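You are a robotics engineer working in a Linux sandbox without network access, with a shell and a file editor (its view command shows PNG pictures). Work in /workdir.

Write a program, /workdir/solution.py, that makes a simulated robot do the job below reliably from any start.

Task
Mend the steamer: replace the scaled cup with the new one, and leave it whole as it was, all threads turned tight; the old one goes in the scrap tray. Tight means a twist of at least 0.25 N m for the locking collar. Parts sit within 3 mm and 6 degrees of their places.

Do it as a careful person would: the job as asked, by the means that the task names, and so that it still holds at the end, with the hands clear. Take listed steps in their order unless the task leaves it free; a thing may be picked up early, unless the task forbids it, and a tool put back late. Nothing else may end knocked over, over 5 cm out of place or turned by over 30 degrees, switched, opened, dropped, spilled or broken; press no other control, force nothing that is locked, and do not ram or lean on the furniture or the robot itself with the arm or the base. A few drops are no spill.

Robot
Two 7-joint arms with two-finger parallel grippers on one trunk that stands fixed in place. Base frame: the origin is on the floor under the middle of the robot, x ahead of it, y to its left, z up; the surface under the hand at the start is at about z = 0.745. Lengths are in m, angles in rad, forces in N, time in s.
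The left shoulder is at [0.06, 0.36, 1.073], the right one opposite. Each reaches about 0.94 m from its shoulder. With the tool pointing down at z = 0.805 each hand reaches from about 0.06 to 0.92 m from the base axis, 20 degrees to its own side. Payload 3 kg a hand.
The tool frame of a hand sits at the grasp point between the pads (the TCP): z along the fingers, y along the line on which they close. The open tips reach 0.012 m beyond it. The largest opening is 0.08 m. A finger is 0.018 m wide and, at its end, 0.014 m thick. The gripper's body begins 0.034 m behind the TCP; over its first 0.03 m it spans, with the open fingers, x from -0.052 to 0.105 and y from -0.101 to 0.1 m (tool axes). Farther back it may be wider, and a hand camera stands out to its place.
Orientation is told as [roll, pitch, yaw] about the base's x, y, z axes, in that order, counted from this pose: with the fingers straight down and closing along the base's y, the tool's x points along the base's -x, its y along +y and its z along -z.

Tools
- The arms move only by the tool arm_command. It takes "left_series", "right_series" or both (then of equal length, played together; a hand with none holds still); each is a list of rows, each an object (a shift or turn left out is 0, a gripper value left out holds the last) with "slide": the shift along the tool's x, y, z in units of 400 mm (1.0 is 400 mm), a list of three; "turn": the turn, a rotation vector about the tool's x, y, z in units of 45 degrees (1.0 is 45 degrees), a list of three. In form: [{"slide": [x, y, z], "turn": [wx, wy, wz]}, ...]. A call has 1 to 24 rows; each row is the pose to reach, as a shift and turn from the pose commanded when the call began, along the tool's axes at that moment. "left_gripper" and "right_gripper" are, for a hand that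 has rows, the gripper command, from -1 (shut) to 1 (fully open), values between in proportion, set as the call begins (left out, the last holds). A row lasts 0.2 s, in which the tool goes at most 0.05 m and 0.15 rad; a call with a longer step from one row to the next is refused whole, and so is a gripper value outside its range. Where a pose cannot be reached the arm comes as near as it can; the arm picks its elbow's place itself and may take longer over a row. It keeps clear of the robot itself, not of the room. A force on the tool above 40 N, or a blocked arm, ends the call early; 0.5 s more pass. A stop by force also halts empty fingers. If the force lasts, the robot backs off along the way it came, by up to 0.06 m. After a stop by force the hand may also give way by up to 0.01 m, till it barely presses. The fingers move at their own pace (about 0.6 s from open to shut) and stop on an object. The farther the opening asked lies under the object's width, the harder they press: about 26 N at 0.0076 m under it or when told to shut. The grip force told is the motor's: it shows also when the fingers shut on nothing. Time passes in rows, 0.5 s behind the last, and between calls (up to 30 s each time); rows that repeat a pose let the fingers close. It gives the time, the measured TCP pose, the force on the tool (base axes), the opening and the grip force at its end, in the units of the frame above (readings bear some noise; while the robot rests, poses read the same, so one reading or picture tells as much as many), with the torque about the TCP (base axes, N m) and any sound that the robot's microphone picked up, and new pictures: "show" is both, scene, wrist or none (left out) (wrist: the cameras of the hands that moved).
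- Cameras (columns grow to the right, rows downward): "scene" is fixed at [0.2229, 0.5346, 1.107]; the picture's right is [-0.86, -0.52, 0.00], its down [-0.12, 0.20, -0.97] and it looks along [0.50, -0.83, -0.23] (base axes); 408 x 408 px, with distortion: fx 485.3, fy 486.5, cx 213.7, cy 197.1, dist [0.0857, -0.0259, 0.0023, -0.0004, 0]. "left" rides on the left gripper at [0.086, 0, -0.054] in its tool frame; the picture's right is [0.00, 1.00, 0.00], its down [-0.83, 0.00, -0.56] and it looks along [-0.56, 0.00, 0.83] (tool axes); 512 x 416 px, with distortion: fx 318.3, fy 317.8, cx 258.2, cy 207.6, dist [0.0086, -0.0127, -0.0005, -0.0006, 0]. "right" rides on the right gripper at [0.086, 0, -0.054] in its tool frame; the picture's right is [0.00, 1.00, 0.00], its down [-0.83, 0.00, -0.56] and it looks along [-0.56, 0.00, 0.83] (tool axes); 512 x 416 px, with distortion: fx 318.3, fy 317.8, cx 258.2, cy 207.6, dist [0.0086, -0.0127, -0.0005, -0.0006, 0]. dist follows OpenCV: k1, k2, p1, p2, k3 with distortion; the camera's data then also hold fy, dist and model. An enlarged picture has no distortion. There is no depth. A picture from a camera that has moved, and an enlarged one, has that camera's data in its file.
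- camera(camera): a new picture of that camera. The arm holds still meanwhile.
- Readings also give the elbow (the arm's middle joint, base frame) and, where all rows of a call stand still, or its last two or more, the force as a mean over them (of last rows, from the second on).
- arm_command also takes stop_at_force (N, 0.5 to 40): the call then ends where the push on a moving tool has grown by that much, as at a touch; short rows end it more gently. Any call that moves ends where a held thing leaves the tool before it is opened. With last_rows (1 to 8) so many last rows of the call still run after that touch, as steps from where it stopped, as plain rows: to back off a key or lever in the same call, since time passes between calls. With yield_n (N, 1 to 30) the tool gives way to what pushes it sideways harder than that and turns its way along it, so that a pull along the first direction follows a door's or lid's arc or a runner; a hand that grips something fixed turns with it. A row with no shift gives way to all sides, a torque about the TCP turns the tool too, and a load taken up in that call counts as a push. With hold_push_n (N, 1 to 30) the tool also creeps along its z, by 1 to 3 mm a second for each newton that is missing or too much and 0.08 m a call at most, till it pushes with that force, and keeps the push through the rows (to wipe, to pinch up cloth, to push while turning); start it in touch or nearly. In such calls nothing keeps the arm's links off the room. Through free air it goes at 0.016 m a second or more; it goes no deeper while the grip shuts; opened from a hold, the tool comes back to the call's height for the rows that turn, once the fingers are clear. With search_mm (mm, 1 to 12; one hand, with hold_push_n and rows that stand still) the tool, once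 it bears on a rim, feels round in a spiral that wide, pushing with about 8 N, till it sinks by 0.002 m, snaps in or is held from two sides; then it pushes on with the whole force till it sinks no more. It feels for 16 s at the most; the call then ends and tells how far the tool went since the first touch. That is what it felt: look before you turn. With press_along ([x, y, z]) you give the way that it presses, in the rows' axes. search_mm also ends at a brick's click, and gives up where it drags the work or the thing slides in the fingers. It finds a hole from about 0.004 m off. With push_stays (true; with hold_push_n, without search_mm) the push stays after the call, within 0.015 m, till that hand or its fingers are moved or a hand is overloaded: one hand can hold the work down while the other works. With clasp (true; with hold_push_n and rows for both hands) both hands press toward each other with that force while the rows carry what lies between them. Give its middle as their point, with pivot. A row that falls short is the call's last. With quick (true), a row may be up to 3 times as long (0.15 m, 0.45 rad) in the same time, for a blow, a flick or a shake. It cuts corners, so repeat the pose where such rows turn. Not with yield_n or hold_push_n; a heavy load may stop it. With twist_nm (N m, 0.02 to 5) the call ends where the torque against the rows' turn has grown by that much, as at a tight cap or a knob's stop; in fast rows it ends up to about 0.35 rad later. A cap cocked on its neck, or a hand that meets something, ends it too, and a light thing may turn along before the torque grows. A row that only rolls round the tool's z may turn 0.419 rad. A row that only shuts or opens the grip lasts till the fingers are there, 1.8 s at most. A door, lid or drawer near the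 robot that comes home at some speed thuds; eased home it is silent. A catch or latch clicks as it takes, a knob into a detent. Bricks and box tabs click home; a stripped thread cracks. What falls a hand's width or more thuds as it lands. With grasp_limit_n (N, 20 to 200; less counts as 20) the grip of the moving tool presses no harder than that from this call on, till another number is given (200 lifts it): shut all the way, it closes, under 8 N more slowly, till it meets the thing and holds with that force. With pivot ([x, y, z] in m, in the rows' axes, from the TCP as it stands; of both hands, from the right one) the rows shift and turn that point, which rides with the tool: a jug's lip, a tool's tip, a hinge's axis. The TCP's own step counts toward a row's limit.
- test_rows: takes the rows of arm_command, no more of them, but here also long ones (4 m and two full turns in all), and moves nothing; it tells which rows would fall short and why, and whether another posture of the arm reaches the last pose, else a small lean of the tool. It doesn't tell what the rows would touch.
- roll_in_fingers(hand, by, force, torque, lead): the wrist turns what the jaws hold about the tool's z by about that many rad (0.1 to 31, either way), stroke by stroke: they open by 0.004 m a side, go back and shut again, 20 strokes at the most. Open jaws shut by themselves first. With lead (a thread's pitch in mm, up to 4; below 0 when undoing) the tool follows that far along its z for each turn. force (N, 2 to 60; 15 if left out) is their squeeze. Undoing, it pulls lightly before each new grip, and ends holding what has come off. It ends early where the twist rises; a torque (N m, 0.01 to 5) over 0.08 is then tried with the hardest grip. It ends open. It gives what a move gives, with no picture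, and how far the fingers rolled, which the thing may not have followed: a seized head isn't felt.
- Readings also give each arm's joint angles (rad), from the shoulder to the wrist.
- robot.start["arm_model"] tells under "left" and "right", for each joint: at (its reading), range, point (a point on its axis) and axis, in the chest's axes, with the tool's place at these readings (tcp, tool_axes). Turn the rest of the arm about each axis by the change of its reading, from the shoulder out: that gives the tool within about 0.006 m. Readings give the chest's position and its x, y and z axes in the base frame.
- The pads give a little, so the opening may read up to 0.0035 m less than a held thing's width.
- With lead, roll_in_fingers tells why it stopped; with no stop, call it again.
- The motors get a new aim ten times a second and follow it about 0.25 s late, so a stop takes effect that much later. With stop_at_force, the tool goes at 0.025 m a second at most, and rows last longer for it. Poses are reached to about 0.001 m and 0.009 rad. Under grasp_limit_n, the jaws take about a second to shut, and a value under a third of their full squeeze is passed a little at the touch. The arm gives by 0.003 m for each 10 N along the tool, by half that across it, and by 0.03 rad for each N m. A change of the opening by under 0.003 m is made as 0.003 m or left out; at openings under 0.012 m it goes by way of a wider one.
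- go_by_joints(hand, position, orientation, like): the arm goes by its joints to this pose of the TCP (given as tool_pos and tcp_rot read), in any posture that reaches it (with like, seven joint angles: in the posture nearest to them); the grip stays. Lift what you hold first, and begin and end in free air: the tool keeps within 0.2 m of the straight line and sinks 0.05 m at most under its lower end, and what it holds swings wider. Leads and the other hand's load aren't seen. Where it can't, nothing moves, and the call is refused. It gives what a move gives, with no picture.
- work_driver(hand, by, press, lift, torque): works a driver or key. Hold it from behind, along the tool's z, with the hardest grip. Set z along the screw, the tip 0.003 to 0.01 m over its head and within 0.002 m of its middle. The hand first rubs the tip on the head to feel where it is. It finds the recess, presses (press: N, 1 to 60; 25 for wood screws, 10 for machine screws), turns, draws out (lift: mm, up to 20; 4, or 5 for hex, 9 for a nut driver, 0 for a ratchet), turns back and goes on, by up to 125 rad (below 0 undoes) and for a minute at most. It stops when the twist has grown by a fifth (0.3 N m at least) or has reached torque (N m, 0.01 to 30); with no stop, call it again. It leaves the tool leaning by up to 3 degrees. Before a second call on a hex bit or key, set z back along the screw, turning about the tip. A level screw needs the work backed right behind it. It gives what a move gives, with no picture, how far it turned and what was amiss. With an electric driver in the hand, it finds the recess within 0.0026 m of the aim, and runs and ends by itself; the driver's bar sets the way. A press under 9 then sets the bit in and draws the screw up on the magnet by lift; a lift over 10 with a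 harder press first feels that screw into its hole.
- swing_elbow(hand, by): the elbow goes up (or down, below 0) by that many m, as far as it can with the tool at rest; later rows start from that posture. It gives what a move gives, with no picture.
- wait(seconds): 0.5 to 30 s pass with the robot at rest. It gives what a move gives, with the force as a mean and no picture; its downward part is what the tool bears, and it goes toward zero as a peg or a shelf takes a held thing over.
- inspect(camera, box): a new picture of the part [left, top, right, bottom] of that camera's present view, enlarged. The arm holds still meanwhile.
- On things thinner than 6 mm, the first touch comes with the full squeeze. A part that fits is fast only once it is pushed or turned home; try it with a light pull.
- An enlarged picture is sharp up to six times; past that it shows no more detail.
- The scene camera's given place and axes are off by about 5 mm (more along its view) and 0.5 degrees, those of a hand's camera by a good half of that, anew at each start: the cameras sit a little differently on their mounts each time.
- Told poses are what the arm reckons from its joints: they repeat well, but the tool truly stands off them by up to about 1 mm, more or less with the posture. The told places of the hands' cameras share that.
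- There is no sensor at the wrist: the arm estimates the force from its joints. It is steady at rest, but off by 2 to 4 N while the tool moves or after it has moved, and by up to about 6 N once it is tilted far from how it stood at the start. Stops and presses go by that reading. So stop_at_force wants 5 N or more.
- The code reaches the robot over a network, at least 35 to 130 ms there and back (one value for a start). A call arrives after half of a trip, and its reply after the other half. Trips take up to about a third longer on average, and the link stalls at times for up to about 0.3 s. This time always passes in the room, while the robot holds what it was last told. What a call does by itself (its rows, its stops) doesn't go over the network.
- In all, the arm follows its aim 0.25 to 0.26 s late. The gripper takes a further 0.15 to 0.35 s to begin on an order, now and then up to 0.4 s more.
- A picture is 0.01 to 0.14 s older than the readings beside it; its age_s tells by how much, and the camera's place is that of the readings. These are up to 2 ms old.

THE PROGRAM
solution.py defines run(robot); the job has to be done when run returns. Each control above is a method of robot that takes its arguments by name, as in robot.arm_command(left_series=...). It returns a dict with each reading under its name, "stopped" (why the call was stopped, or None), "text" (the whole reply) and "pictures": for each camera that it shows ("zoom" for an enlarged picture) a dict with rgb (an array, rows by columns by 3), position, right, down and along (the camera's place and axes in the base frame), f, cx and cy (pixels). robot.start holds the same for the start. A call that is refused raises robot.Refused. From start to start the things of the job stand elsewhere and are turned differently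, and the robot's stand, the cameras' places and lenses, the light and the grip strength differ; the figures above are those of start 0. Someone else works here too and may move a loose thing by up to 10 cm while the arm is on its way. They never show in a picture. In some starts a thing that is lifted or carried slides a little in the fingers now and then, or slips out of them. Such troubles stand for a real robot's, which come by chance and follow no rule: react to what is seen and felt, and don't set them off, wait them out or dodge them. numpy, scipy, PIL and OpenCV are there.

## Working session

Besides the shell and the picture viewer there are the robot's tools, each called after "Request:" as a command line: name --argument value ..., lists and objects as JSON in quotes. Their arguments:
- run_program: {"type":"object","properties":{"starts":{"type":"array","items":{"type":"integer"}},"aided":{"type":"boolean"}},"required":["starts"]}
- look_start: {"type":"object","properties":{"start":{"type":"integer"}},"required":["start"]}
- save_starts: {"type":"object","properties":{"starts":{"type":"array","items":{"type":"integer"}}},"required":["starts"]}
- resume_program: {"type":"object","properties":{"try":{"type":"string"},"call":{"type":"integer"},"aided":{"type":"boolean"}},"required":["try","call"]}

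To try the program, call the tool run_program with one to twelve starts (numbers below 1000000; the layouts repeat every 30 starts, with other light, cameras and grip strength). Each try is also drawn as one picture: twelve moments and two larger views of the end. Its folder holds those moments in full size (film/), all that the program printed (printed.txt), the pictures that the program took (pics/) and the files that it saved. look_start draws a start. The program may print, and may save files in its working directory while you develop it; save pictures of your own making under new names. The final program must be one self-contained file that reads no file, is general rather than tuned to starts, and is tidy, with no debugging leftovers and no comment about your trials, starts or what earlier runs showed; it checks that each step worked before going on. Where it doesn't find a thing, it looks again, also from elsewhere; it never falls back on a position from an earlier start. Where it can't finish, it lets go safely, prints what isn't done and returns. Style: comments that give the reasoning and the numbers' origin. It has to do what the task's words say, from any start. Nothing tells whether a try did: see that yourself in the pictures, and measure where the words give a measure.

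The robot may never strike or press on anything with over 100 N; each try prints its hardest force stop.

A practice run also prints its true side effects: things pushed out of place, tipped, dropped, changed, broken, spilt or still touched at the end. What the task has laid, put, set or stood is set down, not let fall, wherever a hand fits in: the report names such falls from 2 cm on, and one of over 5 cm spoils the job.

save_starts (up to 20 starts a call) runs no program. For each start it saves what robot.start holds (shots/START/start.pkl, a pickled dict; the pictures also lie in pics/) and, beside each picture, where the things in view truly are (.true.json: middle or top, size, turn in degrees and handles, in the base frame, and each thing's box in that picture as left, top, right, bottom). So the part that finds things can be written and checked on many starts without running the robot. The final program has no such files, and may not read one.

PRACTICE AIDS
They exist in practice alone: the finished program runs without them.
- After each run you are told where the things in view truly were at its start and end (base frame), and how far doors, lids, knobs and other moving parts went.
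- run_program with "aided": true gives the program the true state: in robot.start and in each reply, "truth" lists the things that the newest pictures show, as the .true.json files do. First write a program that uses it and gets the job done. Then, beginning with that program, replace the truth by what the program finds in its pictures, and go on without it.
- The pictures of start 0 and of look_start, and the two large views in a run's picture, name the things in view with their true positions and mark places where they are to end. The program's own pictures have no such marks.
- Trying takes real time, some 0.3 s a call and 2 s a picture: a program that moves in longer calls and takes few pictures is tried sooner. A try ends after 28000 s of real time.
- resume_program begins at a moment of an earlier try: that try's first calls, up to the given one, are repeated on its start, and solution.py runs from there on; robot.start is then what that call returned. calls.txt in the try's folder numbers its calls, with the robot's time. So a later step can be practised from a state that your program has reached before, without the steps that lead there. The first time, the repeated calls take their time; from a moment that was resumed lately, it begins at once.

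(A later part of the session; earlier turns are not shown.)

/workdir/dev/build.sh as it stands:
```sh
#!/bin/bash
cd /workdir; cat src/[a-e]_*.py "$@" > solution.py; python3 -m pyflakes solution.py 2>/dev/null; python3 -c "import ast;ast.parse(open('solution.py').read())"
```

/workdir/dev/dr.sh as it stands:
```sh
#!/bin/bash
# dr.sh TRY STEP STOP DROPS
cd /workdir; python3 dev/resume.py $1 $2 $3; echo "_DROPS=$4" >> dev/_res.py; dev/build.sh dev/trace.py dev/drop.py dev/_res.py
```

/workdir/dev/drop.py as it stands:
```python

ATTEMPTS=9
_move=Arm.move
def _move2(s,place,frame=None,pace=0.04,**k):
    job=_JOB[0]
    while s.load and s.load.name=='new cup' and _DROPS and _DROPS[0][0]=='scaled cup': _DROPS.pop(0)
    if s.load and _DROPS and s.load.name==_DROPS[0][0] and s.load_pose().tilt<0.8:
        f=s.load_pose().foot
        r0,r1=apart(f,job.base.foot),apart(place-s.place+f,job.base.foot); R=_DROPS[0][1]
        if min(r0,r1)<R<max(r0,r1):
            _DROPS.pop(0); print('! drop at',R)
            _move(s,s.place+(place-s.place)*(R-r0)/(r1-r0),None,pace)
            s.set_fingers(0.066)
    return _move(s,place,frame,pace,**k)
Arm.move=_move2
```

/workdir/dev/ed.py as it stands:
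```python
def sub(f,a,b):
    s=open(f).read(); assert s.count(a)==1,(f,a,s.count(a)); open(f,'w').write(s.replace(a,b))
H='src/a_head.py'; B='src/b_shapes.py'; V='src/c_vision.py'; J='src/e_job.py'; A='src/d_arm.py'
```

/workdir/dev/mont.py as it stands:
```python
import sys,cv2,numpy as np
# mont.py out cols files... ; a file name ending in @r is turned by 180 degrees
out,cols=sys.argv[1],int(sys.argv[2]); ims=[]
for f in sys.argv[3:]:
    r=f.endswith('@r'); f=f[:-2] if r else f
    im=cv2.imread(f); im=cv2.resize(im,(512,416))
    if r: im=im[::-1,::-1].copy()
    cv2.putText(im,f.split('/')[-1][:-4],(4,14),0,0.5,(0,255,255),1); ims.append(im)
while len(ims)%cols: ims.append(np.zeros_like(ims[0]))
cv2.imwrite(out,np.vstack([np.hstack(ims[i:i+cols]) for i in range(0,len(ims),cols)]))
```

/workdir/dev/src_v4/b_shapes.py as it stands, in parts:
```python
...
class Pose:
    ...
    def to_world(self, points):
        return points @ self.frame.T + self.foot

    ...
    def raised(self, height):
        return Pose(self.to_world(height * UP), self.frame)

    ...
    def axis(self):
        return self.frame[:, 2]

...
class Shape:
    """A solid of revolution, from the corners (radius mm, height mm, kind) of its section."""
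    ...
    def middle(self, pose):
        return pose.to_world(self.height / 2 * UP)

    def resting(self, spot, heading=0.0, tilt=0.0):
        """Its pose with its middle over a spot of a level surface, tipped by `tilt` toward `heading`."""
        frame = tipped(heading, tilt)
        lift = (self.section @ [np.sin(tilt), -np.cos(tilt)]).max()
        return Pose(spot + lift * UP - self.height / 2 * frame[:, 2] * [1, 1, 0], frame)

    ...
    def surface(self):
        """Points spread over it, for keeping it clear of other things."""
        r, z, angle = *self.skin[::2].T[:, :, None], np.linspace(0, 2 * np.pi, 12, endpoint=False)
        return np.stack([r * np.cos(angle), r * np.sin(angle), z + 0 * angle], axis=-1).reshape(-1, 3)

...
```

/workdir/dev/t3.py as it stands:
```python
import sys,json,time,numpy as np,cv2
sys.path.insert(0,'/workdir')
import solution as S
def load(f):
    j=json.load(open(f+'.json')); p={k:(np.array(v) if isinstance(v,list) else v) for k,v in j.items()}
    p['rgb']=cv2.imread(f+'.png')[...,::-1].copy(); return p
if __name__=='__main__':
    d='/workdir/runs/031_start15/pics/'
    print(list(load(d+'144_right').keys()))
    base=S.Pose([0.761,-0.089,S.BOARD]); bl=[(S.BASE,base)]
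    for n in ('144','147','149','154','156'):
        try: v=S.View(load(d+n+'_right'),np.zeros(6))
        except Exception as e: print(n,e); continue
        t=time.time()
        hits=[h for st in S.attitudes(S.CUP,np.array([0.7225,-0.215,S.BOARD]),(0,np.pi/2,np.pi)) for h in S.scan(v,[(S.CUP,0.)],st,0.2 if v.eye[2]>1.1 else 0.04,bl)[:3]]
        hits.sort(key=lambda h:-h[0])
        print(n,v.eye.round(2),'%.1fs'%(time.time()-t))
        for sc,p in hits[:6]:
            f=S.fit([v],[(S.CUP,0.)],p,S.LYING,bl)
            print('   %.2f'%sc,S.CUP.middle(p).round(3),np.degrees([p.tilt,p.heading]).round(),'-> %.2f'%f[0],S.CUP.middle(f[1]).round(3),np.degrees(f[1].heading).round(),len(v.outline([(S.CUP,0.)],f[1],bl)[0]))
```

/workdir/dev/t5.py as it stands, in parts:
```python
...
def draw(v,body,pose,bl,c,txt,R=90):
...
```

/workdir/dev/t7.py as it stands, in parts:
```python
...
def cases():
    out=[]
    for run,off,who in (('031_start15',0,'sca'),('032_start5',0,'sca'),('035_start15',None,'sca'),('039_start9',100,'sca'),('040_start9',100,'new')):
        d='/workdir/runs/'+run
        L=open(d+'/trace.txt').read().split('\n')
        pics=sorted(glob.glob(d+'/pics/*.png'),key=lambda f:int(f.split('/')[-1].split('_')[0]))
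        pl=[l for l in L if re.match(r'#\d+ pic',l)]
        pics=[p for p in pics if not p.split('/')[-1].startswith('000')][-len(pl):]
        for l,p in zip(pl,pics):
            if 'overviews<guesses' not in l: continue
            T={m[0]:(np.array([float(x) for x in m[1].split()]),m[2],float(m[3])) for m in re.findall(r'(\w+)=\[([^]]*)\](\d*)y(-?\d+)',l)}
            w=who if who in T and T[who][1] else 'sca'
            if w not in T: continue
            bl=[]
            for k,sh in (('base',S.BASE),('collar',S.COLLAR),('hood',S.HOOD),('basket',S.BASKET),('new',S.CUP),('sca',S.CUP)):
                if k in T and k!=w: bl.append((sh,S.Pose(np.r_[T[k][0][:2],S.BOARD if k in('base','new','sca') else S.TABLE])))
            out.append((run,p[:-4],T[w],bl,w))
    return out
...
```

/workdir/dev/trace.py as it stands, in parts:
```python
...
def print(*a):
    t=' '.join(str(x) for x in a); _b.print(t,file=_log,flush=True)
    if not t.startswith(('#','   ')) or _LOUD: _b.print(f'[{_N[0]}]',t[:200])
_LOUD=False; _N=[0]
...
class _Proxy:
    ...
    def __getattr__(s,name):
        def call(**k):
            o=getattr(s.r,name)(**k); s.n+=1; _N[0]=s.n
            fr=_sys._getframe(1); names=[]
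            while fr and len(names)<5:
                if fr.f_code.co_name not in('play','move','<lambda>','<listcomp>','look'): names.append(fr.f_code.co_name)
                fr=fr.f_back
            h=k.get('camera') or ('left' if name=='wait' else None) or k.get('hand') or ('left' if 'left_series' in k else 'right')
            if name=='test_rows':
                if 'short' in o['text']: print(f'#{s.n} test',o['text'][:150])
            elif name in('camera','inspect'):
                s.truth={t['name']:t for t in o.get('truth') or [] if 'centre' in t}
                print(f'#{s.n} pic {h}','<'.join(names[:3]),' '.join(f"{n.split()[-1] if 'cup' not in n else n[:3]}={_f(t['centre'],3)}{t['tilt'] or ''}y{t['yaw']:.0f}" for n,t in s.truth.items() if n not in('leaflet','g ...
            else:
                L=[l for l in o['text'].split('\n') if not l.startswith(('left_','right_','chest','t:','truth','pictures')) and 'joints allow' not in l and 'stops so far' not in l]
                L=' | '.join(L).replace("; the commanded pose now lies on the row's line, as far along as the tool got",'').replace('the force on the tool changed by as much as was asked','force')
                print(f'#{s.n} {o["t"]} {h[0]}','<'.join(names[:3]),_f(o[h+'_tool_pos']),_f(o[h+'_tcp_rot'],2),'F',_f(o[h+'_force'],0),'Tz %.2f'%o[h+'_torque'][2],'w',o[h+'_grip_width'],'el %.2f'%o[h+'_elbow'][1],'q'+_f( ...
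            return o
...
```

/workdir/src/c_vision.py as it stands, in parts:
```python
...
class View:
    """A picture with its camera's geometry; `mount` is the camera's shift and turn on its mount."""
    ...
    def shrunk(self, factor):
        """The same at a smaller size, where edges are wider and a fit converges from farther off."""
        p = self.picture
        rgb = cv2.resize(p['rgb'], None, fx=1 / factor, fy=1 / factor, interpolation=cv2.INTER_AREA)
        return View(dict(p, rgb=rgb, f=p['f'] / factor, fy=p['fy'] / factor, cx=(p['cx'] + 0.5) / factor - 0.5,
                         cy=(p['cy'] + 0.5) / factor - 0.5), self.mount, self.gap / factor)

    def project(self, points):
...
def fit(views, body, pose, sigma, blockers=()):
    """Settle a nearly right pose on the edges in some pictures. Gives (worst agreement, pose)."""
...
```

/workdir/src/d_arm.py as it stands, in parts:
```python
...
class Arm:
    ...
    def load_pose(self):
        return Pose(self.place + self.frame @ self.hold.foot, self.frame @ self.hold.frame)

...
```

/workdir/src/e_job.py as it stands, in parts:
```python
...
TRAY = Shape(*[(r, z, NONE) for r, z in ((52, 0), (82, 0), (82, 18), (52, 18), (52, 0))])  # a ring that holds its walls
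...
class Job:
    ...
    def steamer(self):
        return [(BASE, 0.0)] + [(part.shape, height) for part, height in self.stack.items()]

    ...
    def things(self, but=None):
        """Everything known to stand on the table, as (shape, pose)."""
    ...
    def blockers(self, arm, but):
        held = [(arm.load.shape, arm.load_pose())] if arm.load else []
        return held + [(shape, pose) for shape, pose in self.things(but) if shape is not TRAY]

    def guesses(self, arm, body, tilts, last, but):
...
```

```bash
cd /workdir; for f in runs/0[2-4]*/trace.txt; do grep -H "held thing left the t" $f | sed 's/runs\///; s/\/trace.txt//' | cut -c1-110 | while read l; do n=$(echo $l | sed 's/.*:#\([0-9]*\) .*/\1/'); echo "$l | $(grep -A2 "^#$n " $f | grep -o 'the [a-z ]* slipped' | head -1)"; done; done | awk '{print}' | cut -c1-170
```

```text
029_start15:#113 181.2 r go<lift_off<fetch [0.7616 -0.0904 0.8897] [0.00 -0.00 0.37] F [-0 1 0] Tz -0.07 w 0.0 | the scaled cup slipped
029_start2:#113 180.9 l go<lift_off<fetch [0.7600 0.1083 0.8858] [-0.00 -0.16 -0.35] F [1 0 1] Tz -0.05 w 0.01 | the scaled cup slipped
031_start15:#114 180.4 r go<hop<travel [0.7225 -0.2149 0.8855] [-0.00 0.00 0.19] F [-1 0 -0] Tz 0.13 w 0.0286 | the scaled cup slipped
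031_start2:#113 179.9 l go<lift_off<fetch [0.7598 0.1076 0.9031] [-0.00 -0.16 -0.34] F [0 1 0] Tz -0.10 w 0.02 | the scaled cup slipped
034_start10:#121 192.9 l go<travel<set_down [0.6628 -0.0380 0.8374] [-0.01 -0.00 -0.58] F [1 -0 1] Tz 0.09 w 0 | the scaled cup slipped
034_start10:#135 211.9 l go<fetch<scrap [0.6636 -0.0342 0.8275] [0.01 0.01 -0.98] F [1 -1 1] Tz 0.09 w 0.0412 | the scaled cup slipped
034_start7:#117 187.7 l go<travel<pass_low [0.7170 -0.0336 0.8467] [0.00 -0.15 -0.54] F [-1 -0 0] Tz 0.01 w 0. | the scaled cup slipped
042_start7:#41 247.1 l _move2<go<travel [0.6953 0.0519 0.8976] [0.01 -0.00 0.66] F [-1 -2 -0] Tz 0.03 w 0.0 el | the scaled cup slipped
044_start10:#37 226.6 l _move2<go<travel [0.6708 -0.0153 0.8583] [-0.01 -0.00 -0.55] F [1 -0 0] Tz -0.06 w 0.0 | the scaled cup slipped
045_start10:#95 155.8 l _move2<go<lift_off [0.7108 0.1099 0.9545] [0.00 0.00 0.75] F [3 -0 1] Tz 0.02 w 0.0443 | the locking collar slipped
```

```bash
cd /workdir; python3 - <<'E'
import sys; sys.path.insert(0,'dev')
from ed import *
sub(J,'''        held = [(arm.load.shape, arm.load_pose())] if arm.load else []
        return held + [(shape, pose) for shape, pose in self.things(but) if shape is not TRAY]
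''','''        """What may hide a thing; a part that got away may have fallen back on the steamer."""
        held = [(arm.load.shape, arm.load_pose())] if arm.load else []
        lost = [(part.shape, self.base.raised(part.rest + 0.005)) for part in self.parts
                if part.lost and but is self.base]
        return held + lost + [(shape, pose) for shape, pose in self.things(but) if shape is not TRAY]
''')
E
dev/dr.sh 034_start10 3 3 "[('herb basket',0.06)]"; sed -i 's/^ATTEMPTS=9/ATTEMPTS=3/' dev/drop.py;  dev/dr.sh 034_start10 3 3 "[('herb basket',0.06)]"
```

```text
/workdir/runs/034_start10 call 85 take off the herb basket
/workdir/runs/034_start10 call 85 take off the herb basket
```

Request:
resume_program --try "034_start10" --call 85 --aided true

```text
start 10: the program ran to its end; ended at 440 s after 143 calls; force stops 0; side effects: none; picture: runs/046_start10/film.png
truly, at the start (base frame, m): new cup middle [0.673, 0.229, 0.781], turned 90.0 degrees; vent lid middle [0.71, 0.11, 0.872], turned -90.0 degrees; locking collar middle [0.71, 0.11, 0.866], turned -90.0 degrees; face hood middle [0.71, 0.11, 0.935], turned -90.0 degrees; scrap top [0.625, -0.165, 0.758], turned -90.0 degrees; scrap tray middle [0.625, -0.165, 0.765], turned -90.0 degrees
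truly, at the end (base frame, m): new cup middle [0.673, 0.229, 0.781], turned 90.0 degrees; herb basket middle [0.584, 0.009, 0.779], turned -81.0 degrees; vent lid middle [0.501, -0.038, 0.758], turned -114.0 degrees; locking collar middle [0.49, 0.032, 0.781], turned -20.0 degrees; face hood middle [0.699, 0.508, 0.789], turned -59.0 degrees; scaled cup middle [0.71, 0.109, 0.826], turned -90.0 degrees; scrap top [0.625, -0.165, 0.758], turned -90.0 degrees
[10] ! drop at 0.06
[12] take off the herb basket: the herb basket slipped out of the fingers
[21] ! perched herb basket 0.51 [0.71  0.108 0.851] 0.7
[31] ! perched herb basket 0.24 [ 0.483 -0.053  0.787] 68.6
[37] ! perched herb basket 0.39 [0.581 0.003 0.784] 116.2
[45] ! perched herb basket 0.2 [ 0.508 -0.025  0.785] 117.9
[51] ! perched herb basket 0.38 [0.581 0.003 0.783] 116.6
[60] ! perched herb basket 0.36 [0.581 0.003 0.784] 116.4
[68] ! perched herb basket 0.34 [0.58  0.005 0.786] 25.7
[74] ! perched herb basket 0.19 [ 0.501 -0.031  0.788] 116.4
[74] take off the herb basket: the herb basket is not to be found
[83] ! perched herb basket 0.53 [0.711 0.108 0.851] 2.4
[94] ! perched herb basket 0.25 [ 0.483 -0.053  0.787] 68.7
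[100] ! perched herb basket 0.38 [0.581 0.003 0.783] 115.9
[108] ! perched herb basket 0.23 [ 0.483 -0.054  0.786] 68.4
[114] ! perched herb basket 0.38 [0.581 0.003 0.783] 116.4
[123] ! perched herb basket 0.38 [0.581 0.003 0.784] 115.5
[132] ! perched herb basket 0.35 [0.58  0.005 0.785] 27.0
[138] ! perched herb basket 0.17 [ 0.492 -0.053  0.782] 118.9
[138] take off the herb basket: the herb basket is not to be found
[143] Not done: take off the herb basket
```

```bash
cd /workdir; grep "pic left" runs/046_start10/trace.txt | sed -n '3,14p' | sed 's/new=[^ ]* [^ ]* [^ ]* //' | cut -c1-200; P=runs/046_start10/pics; ls $P/*.png | sed 's/.*\///; s/_left.png//' | tr '\n' ' '
```

```text
#10 pic left lift_off<fetch<take_off basket=[0.710 0.108 0.879]y-89 collar=[0.492 0.030 0.781]y-20 hood=[0.699 0.508 0.789]y-59 sca=[0.710 0.109 0.826]y-90 base=[0.711 0.109 0.796]y-90 tray=[0.625 -0.
#17 pic left look_at<close_look<see_steamer basket=[0.584 0.009 0.779]63y-81 collar=[0.490 0.032 0.781]y-20 hood=[0.699 0.508 0.789]y-59 sca=[0.710 0.109 0.826]y-90 base=[0.711 0.109 0.796]y-90 tray=[
#19 pic left look_at<perched<see_part basket=[0.584 0.009 0.779]63y-81 collar=[0.490 0.032 0.781]y-20 hood=[0.699 0.508 0.789]y-59 sca=[0.710 0.109 0.826]y-90 base=[0.711 0.109 0.796]y-90 tray=[0.625 
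#21 pic left look_at<perched<see_part collar=[0.490 0.032 0.781]y-20 hood=[0.699 0.508 0.789]y-59 sca=[0.710 0.109 0.826]y-90 base=[0.711 0.109 0.796]y-90 tray=[0.625 -0.165 0.765]y-90
#23 pic left look_at<close_look<see_part basket=[0.584 0.009 0.779]63y-81 collar=[0.490 0.032 0.781]y-20 hood=[0.699 0.508 0.789]y-59 sca=[0.710 0.109 0.826]y-90 base=[0.711 0.109 0.796]y-90 tray=[0.6
#25 pic left overviews<guesses<see_part basket=[0.584 0.009 0.779]63y-81 collar=[0.490 0.032 0.781]y-20 hood=[0.699 0.508 0.789]y-59 sca=[0.710 0.109 0.826]y-90 base=[0.711 0.109 0.796]y-90 tray=[0.62
#27 pic left look_at<close_look<see_part basket=[0.584 0.009 0.779]63y-81 collar=[0.490 0.032 0.781]y-20 hood=[0.699 0.508 0.789]y-59 tray=[0.625 -0.165 0.765]y-90 base=[0.711 0.109 0.796]y-90
#29 pic left look_at<perched<see_part basket=[0.584 0.009 0.779]63y-81 collar=[0.490 0.032 0.781]y-20 hood=[0.699 0.508 0.789]y-59 tray=[0.625 -0.165 0.765]y-90 base=[0.711 0.109 0.796]y-90
#31 pic left look_at<perched<see_part basket=[0.584 0.009 0.779]63y-81 collar=[0.490 0.032 0.781]y-20 hood=[0.699 0.508 0.789]y-59 tray=[0.625 -0.165 0.765]y-90 base=[0.711 0.109 0.796]y-90
#33 pic left look_at<close_look<see_part basket=[0.584 0.009 0.779]63y-81 collar=[0.490 0.032 0.781]y-20 hood=[0.699 0.508 0.789]y-59 sca=[0.710 0.109 0.826]y-90 base=[0.711 0.109 0.796]y-90 tray=[0.6
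#35 pic left look_at<perched<see_part basket=[0.584 0.009 0.779]63y-81 collar=[0.490 0.032 0.781]y-20 hood=[0.699 0.508 0.789]y-59 base=[0.711 0.109 0.796]y-90 tray=[0.625 -0.165 0.765]y-90
#37 pic left look_at<perched<see_part basket=[0.584 0.009 0.779]63y-81 collar=[0.490 0.032 0.781]y-20 hood=[0.699 0.508 0.789]y-59 sca=[0.710 0.109 0.826]y-90 base=[0.711 0.109 0.796]y-90 tray=[0.625 
109 114 118 126 129 131 134 136 138 140 143 145 147 150 152 154 157 159 161 164 166 169 172 174 176 179 181 183 185 188 190 192 198 200 202 204 208 210 212 214 217 219 221 223 225 228 230 232 234 237 240 242 244 246 249 252 254 256 258 261 263 
```

```bash
cd /workdir; P=runs/046_start10/pics; python3 dev/mont.py dev/m.png 3 $P/136_left.png@r $P/138_left.png@r $P/140_left.png@r $P/143_left.png@r $P/145_left.png@r $P/147_left.png@r; grep -n "def tighten" -B1 -A3 src/e_job.py | head; grep -h "pic left" runs/034_start10/trace.txt | head -3 | cut -c1-300
```

```text
544-
545:    def tighten(self, arm):
546-        """One stroke of the last turn; tells whether it has made the collar tight.
547-
548-        The twist rises gently while the gasket is squeezed and then steeply, by 0.25 N m for each
#3 pic left survey<run<run new=[0.673 0.229 0.781]y90 collar=[0.710 0.110 0.866]y-90 hood=[0.710 0.110 0.935]y-90
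#7 pic left look_at<close_look<seek new=[0.673 0.229 0.781]y90 collar=[0.710 0.110 0.866]y-90 hood=[0.710 0.110 0.935]y-90 base=[0.710 0.110 0.796]y-90 tray=[0.625 -0.165 0.765]y-90
#9 pic left look_at<calibrate<arm_for new=[0.673 0.229 0.781]y90 collar=[0.710 0.110 0.866]y-90 hood=[0.710 0.110 0.935]y-90 base=[0.710 0.110 0.796]y-90 tray=[0.625 -0.165 0.765]y-90
```

View /workdir/dev/m.png

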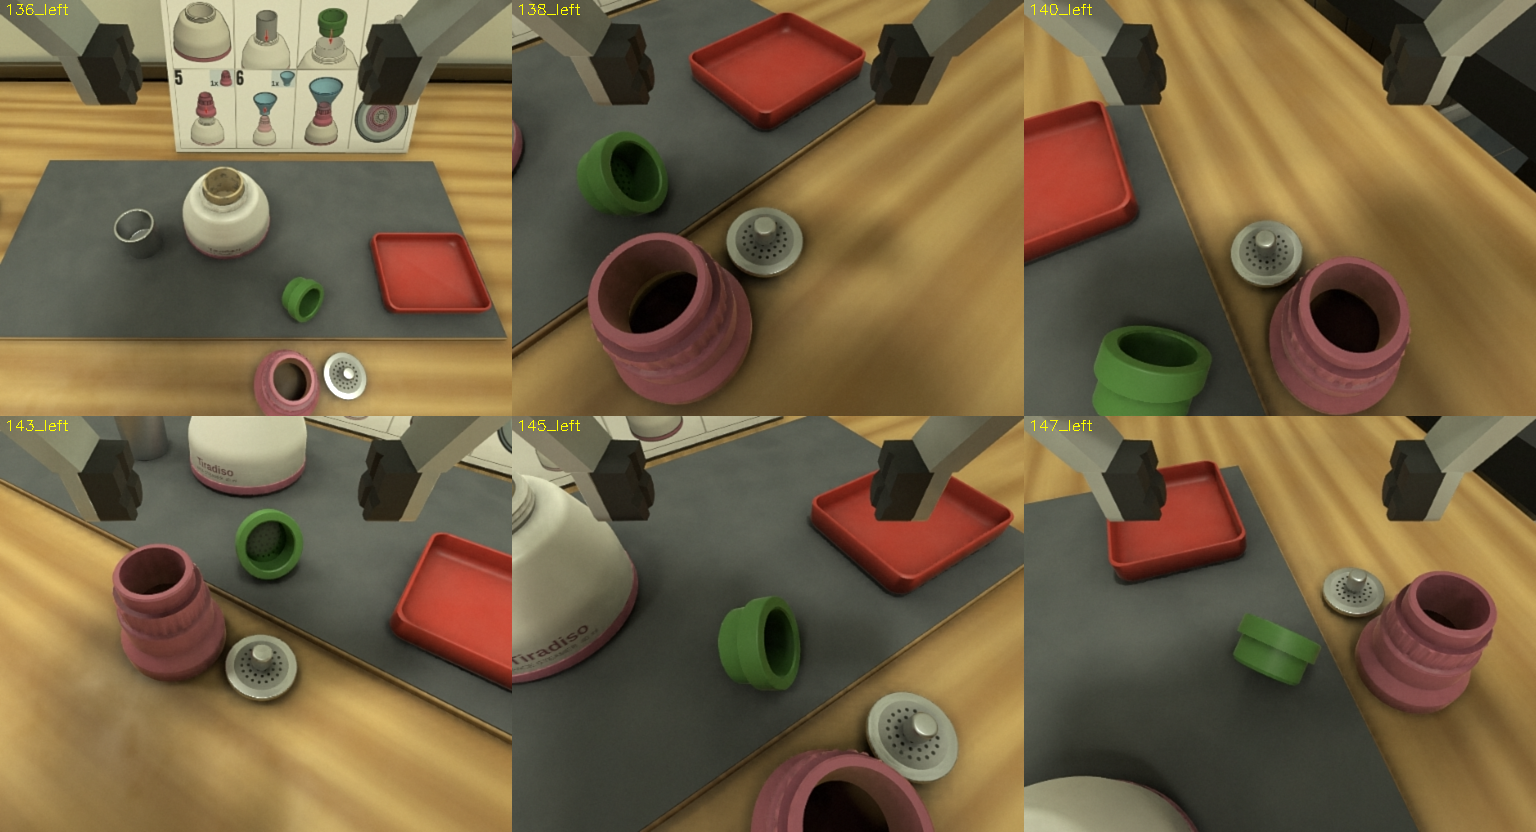

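```bash
cd /workdir; sed -i "s/^    if name=='test_rows'/&/" dev/trace.py; python3 - <<'E'
import sys; sys.path.insert(0,'dev')
from ed import *
sub('dev/trace.py',"not t.startswith(('#','   ')) or _LOUD","not t.startswith(('#','   ','! perched','! fallen','The steamer')) or _LOUD")
E
dev/build.sh dev/trace.py; cat dev/summ.py | head -30
```

```text
import pickle,json,glob,numpy as np,cv2
for s in range(30):
    d=pickle.load(open(f'shots/{s}/start.pkl','rb'))
    T={}
    for f in glob.glob(f'shots/{s}/pics/*.true.json'):
        for t in json.load(open(f))['things']: T[t['name']]=t
    print('---',s,'L',d['left_tool_pos'],'R',d['right_tool_pos'],'scene',d['pictures']['scene']['position'], d['pictures']['scene']['rgb'].shape, d['pictures']['left']['f'],d['chest position'])
    for n,t in sorted(T.items()):
        if n=='scrap':continue
        print('   ',n,t.get('centre'),t['size'],t['yaw'],t.get('foot_top_z'))
for cam in ['scene','left','right']:
  for k in range(2):
    ims=[]
    for s in range(k*15,k*15+15):
        d=pickle.load(open(f'shots/{s}/start.pkl','rb'))
        im=cv2.resize(d['pictures'][cam]['rgb'][:,:,::-1],(400,400 if cam=='scene' else 325))
        cv2.putText(im,str(s),(5,25),0,0.8,(0,255,255),2); ims.append(im)
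    cv2.imwrite(f'dev/{cam}{k}.png',np.vstack([np.hstack(ims[i*5:i*5+5]) for i in range(3)]))
```

Request:
run_program --starts '[100,101,103,104,106,107]' --aided true

```text
start 100: the program ran to its end; ended at 452 s after 310 calls; force stops 0; side effects: none; picture: runs/047_start100/film.png
truly, at the start (base frame, m): new cup middle [0.673, 0.229, 0.781], turned 90.0 degrees; vent lid middle [0.71, 0.11, 0.872], turned -90.0 degrees; locking collar middle [0.71, 0.11, 0.866], turned -90.0 degrees; face hood middle [0.71, 0.11, 0.935], turned -90.0 degrees; scrap top [0.625, -0.165, 0.758], turned -90.0 degrees; scrap tray middle [0.625, -0.165, 0.765], turned -90.0 degrees
truly, at the end (base frame, m): vent lid middle [0.716, 0.106, 0.872], turned -90.0 degrees; locking collar middle [0.716, 0.106, 0.866], turned -9.0 degrees; face hood middle [0.716, 0.106, 0.935], turned -91.0 degrees; scaled cup middle [0.627, -0.163, 0.785], turned -109.0 degrees; scrap top [0.626, -0.166, 0.758], turned -90.0 degrees
[176] put on the locking collar: the locking collar is no longer where it was

start 101: the program ran to its end; ended at 448 s after 292 calls; force stops 0; side effects: none; picture: runs/047_start101/film.png
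truly, at the start (base frame, m): new cup middle [0.745, 0.211, 0.781], turned 142.0 degrees; vent lid middle [0.71, 0.06, 0.872], turned -90.0 degrees; locking collar middle [0.71, 0.06, 0.866], turned -90.0 degrees; face hood middle [0.71, 0.06, 0.935], turned -90.0 degrees; scrap top [0.625, -0.215, 0.758], turned -90.0 degrees; scrap tray middle [0.625, -0.215, 0.765], turned -90.0 degrees
truly, at the end (base frame, m): vent lid middle [0.715, 0.058, 0.872], turned -90.0 degrees; locking collar middle [0.715, 0.057, 0.866], turned -6.0 degrees; face hood middle [0.715, 0.057, 0.935], turned -93.0 degrees; scaled cup middle [0.626, -0.212, 0.785], turned -108.0 degrees; scrap top [0.626, -0.215, 0.758], turned -90.0 degrees

start 103: the program ran to its end; ended at 435 s after 275 calls; force stops 0; side effects: none; picture: runs/047_start103/film.png
truly, at the start (base frame, m): new cup middle [0.676, 0.385, 0.781], turned -158.0 degrees; vent lid middle [0.76, 0.11, 0.872], turned -90.0 degrees; locking collar middle [0.76, 0.11, 0.866], turned -90.0 degrees; face hood middle [0.76, 0.11, 0.935], turned -90.0 degrees; scrap top [0.675, -0.165, 0.758], turned -90.0 degrees; scrap tray middle [0.675, -0.165, 0.765], turned -90.0 degrees
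truly, at the end (base frame, m): vent lid middle [0.764, 0.109, 0.872], turned -94.0 degrees; locking collar middle [0.764, 0.109, 0.866], turned -9.0 degrees; face hood middle [0.764, 0.109, 0.935], turned -88.0 degrees; scaled cup middle [0.677, -0.162, 0.785], turned -109.0 degrees; scrap top [0.676, -0.165, 0.758], turned -90.0 degrees

start 104: the program ran to its end; ended at 457 s after 299 calls; force stops 0; side effects: none; picture: runs/047_start104/film.png
truly, at the start (base frame, m): new cup middle [0.684, 0.137, 0.781], turned 39.0 degrees; vent lid middle [0.71, 0.01, 0.872], turned -90.0 degrees; locking collar middle [0.71, 0.01, 0.866], turned -90.0 degrees; face hood middle [0.71, 0.01, 0.935], turned -90.0 degrees; scrap top [0.625, -0.265, 0.758], turned -90.0 degrees; scrap tray middle [0.625, -0.265, 0.765], turned -90.0 degrees
truly, at the end (base frame, m): vent lid middle [0.716, 0.007, 0.872], turned 0.0 degrees; locking collar middle [0.716, 0.007, 0.866], turned -7.0 degrees; face hood middle [0.716, 0.007, 0.935], turned -94.0 degrees; scaled cup middle [0.628, -0.262, 0.785], turned -110.0 degrees; scrap top [0.626, -0.266, 0.758], turned -90.0 degrees

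start 106: the program ran to its end; ended at 444 s after 290 calls; force stops 0; side effects: none; picture: runs/047_start106/film.png
truly, at the start (base frame, m): new cup middle [0.623, 0.246, 0.781], turned 95.0 degrees; vent lid middle [0.66, 0.01, 0.872], turned -90.0 degrees; locking collar middle [0.66, 0.01, 0.866], turned -90.0 degrees; face hood middle [0.66, 0.01, 0.935], turned -90.0 degrees; scrap top [0.575, -0.265, 0.758], turned -90.0 degrees; scrap tray middle [0.575, -0.265, 0.765], turned -90.0 degrees; steamer base middle [0.66, 0.01, 0.796], turned -90.0 degrees; grey work board middle [0.64, -0.01, 0.749], turned -90.0 degrees
truly, at the end (base frame, m): vent lid middle [0.662, 0.008, 0.872], turned -92.0 degrees; locking collar middle [0.662, 0.008, 0.866], turned -9.0 degrees; face hood middle [0.662, 0.008, 0.935], turned -94.0 degrees; scaled cup middle [0.576, -0.264, 0.785], turned -111.0 degrees; scrap top [0.576, -0.265, 0.758], turned -90.0 degrees

start 107: the program ran to its end; ended at 466 s after 300 calls; force stops 0; side effects: none; picture: runs/047_start107/film.png
truly, at the start (base frame, m): new cup middle [0.71, 0.187, 0.781], turned -36.0 degrees; vent lid middle [0.76, 0.01, 0.872], turned -90.0 degrees; locking collar middle [0.76, 0.01, 0.866], turned -90.0 degrees; face hood middle [0.76, 0.01, 0.935], turned -90.0 degrees; scrap top [0.675, -0.265, 0.758], turned -90.0 degrees; scrap tray middle [0.675, -0.265, 0.765], turned -90.0 degrees
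truly, at the end (base frame, m): vent lid middle [0.764, 0.008, 0.872], turned -93.0 degrees; locking collar middle [0.764, 0.009, 0.866], turned -8.0 degrees; face hood middle [0.764, 0.009, 0.935], turned -94.0 degrees; scaled cup middle [0.676, -0.264, 0.785], turned -108.0 degrees; scrap top [0.676, -0.265, 0.758], turned -90.0 degrees
```

```bash
cd /workdir; dev/build.sh; cat > dev/t9.py <<'E'
import sys; sys.path.insert(0,'/workdir/dev')
from t5 import *
N,SO,SH=S.NONE,S.SOFT,S.SHARP
st=pickle.load(open('/workdir/runs/046_start10/states.pkl','rb')); s=st[max(st)][2]
mount=s['arms'][0][0]
BARE=S.Shape((0,0,N),(21.5,0,SO),(22,16,SO),(26.2,16.4,SO),(26.1,28,SH),(19.5,28,SH),(19.5,3,N),(0,3,N))
LID=S.Shape((0,0,N),(19,0,N),(19,7,N),(25,7,SO),(24.8,10.3,SH),(4,10.5,N),(4,16,N),(6.9,16.3,SO),(6.5,28,SO),(0,28,N))
V=[S.View(load('/workdir/runs/046_start10/pics/'+n+'_left'),mount) for n in ('138','143','145','147')]
rows=[]
for sh,p in ((BARE,BARE.resting(np.array([0.584,0.009,S.BOARD]),np.radians(-171),np.radians(63))),(LID,LID.resting(np.array([0.501,-0.038,S.TABLE])))):
    body=[(sh,0.)]
    if sh is BARE:
        C=[v.shrunk(3) for v in V]
        p=max((S.fit(C,body,S.fit(C,body,sh.resting(np.array([0.584,0.009,S.BOARD]),h,1.15),S.FREE)[1],S.FREE) for h in np.arange(24)*np.pi/12),key=lambda h:h[0])[1]
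    sc,p=S.fit(V,body,p,S.FREE); sc,p=S.fit(V,body,p,S.FREE)
    print(sc,sh.middle(p).round(4),np.degrees([p.tilt,np.arctan2(*p.axis[1::-1])]).round(1),p.to_world(sh.surface())[:,2].min())
    rows.append(np.hstack([draw(v,body,p,[],v.project(sh.middle(p)).astype(int),'',R=60) for v in V]))
cv2.imwrite('dev/m.png',np.vstack(rows)[...,::-1])
E
python3 dev/t9.py
```

```text
0.7361516535049736 [0.5835 0.0084 0.7788] [  63.3 -135.7] 0.7550930470186781
0.7293281053876788 [ 0.4996 -0.0388  0.7571] [  0.5 -63.2] 0.7429045946263828
```

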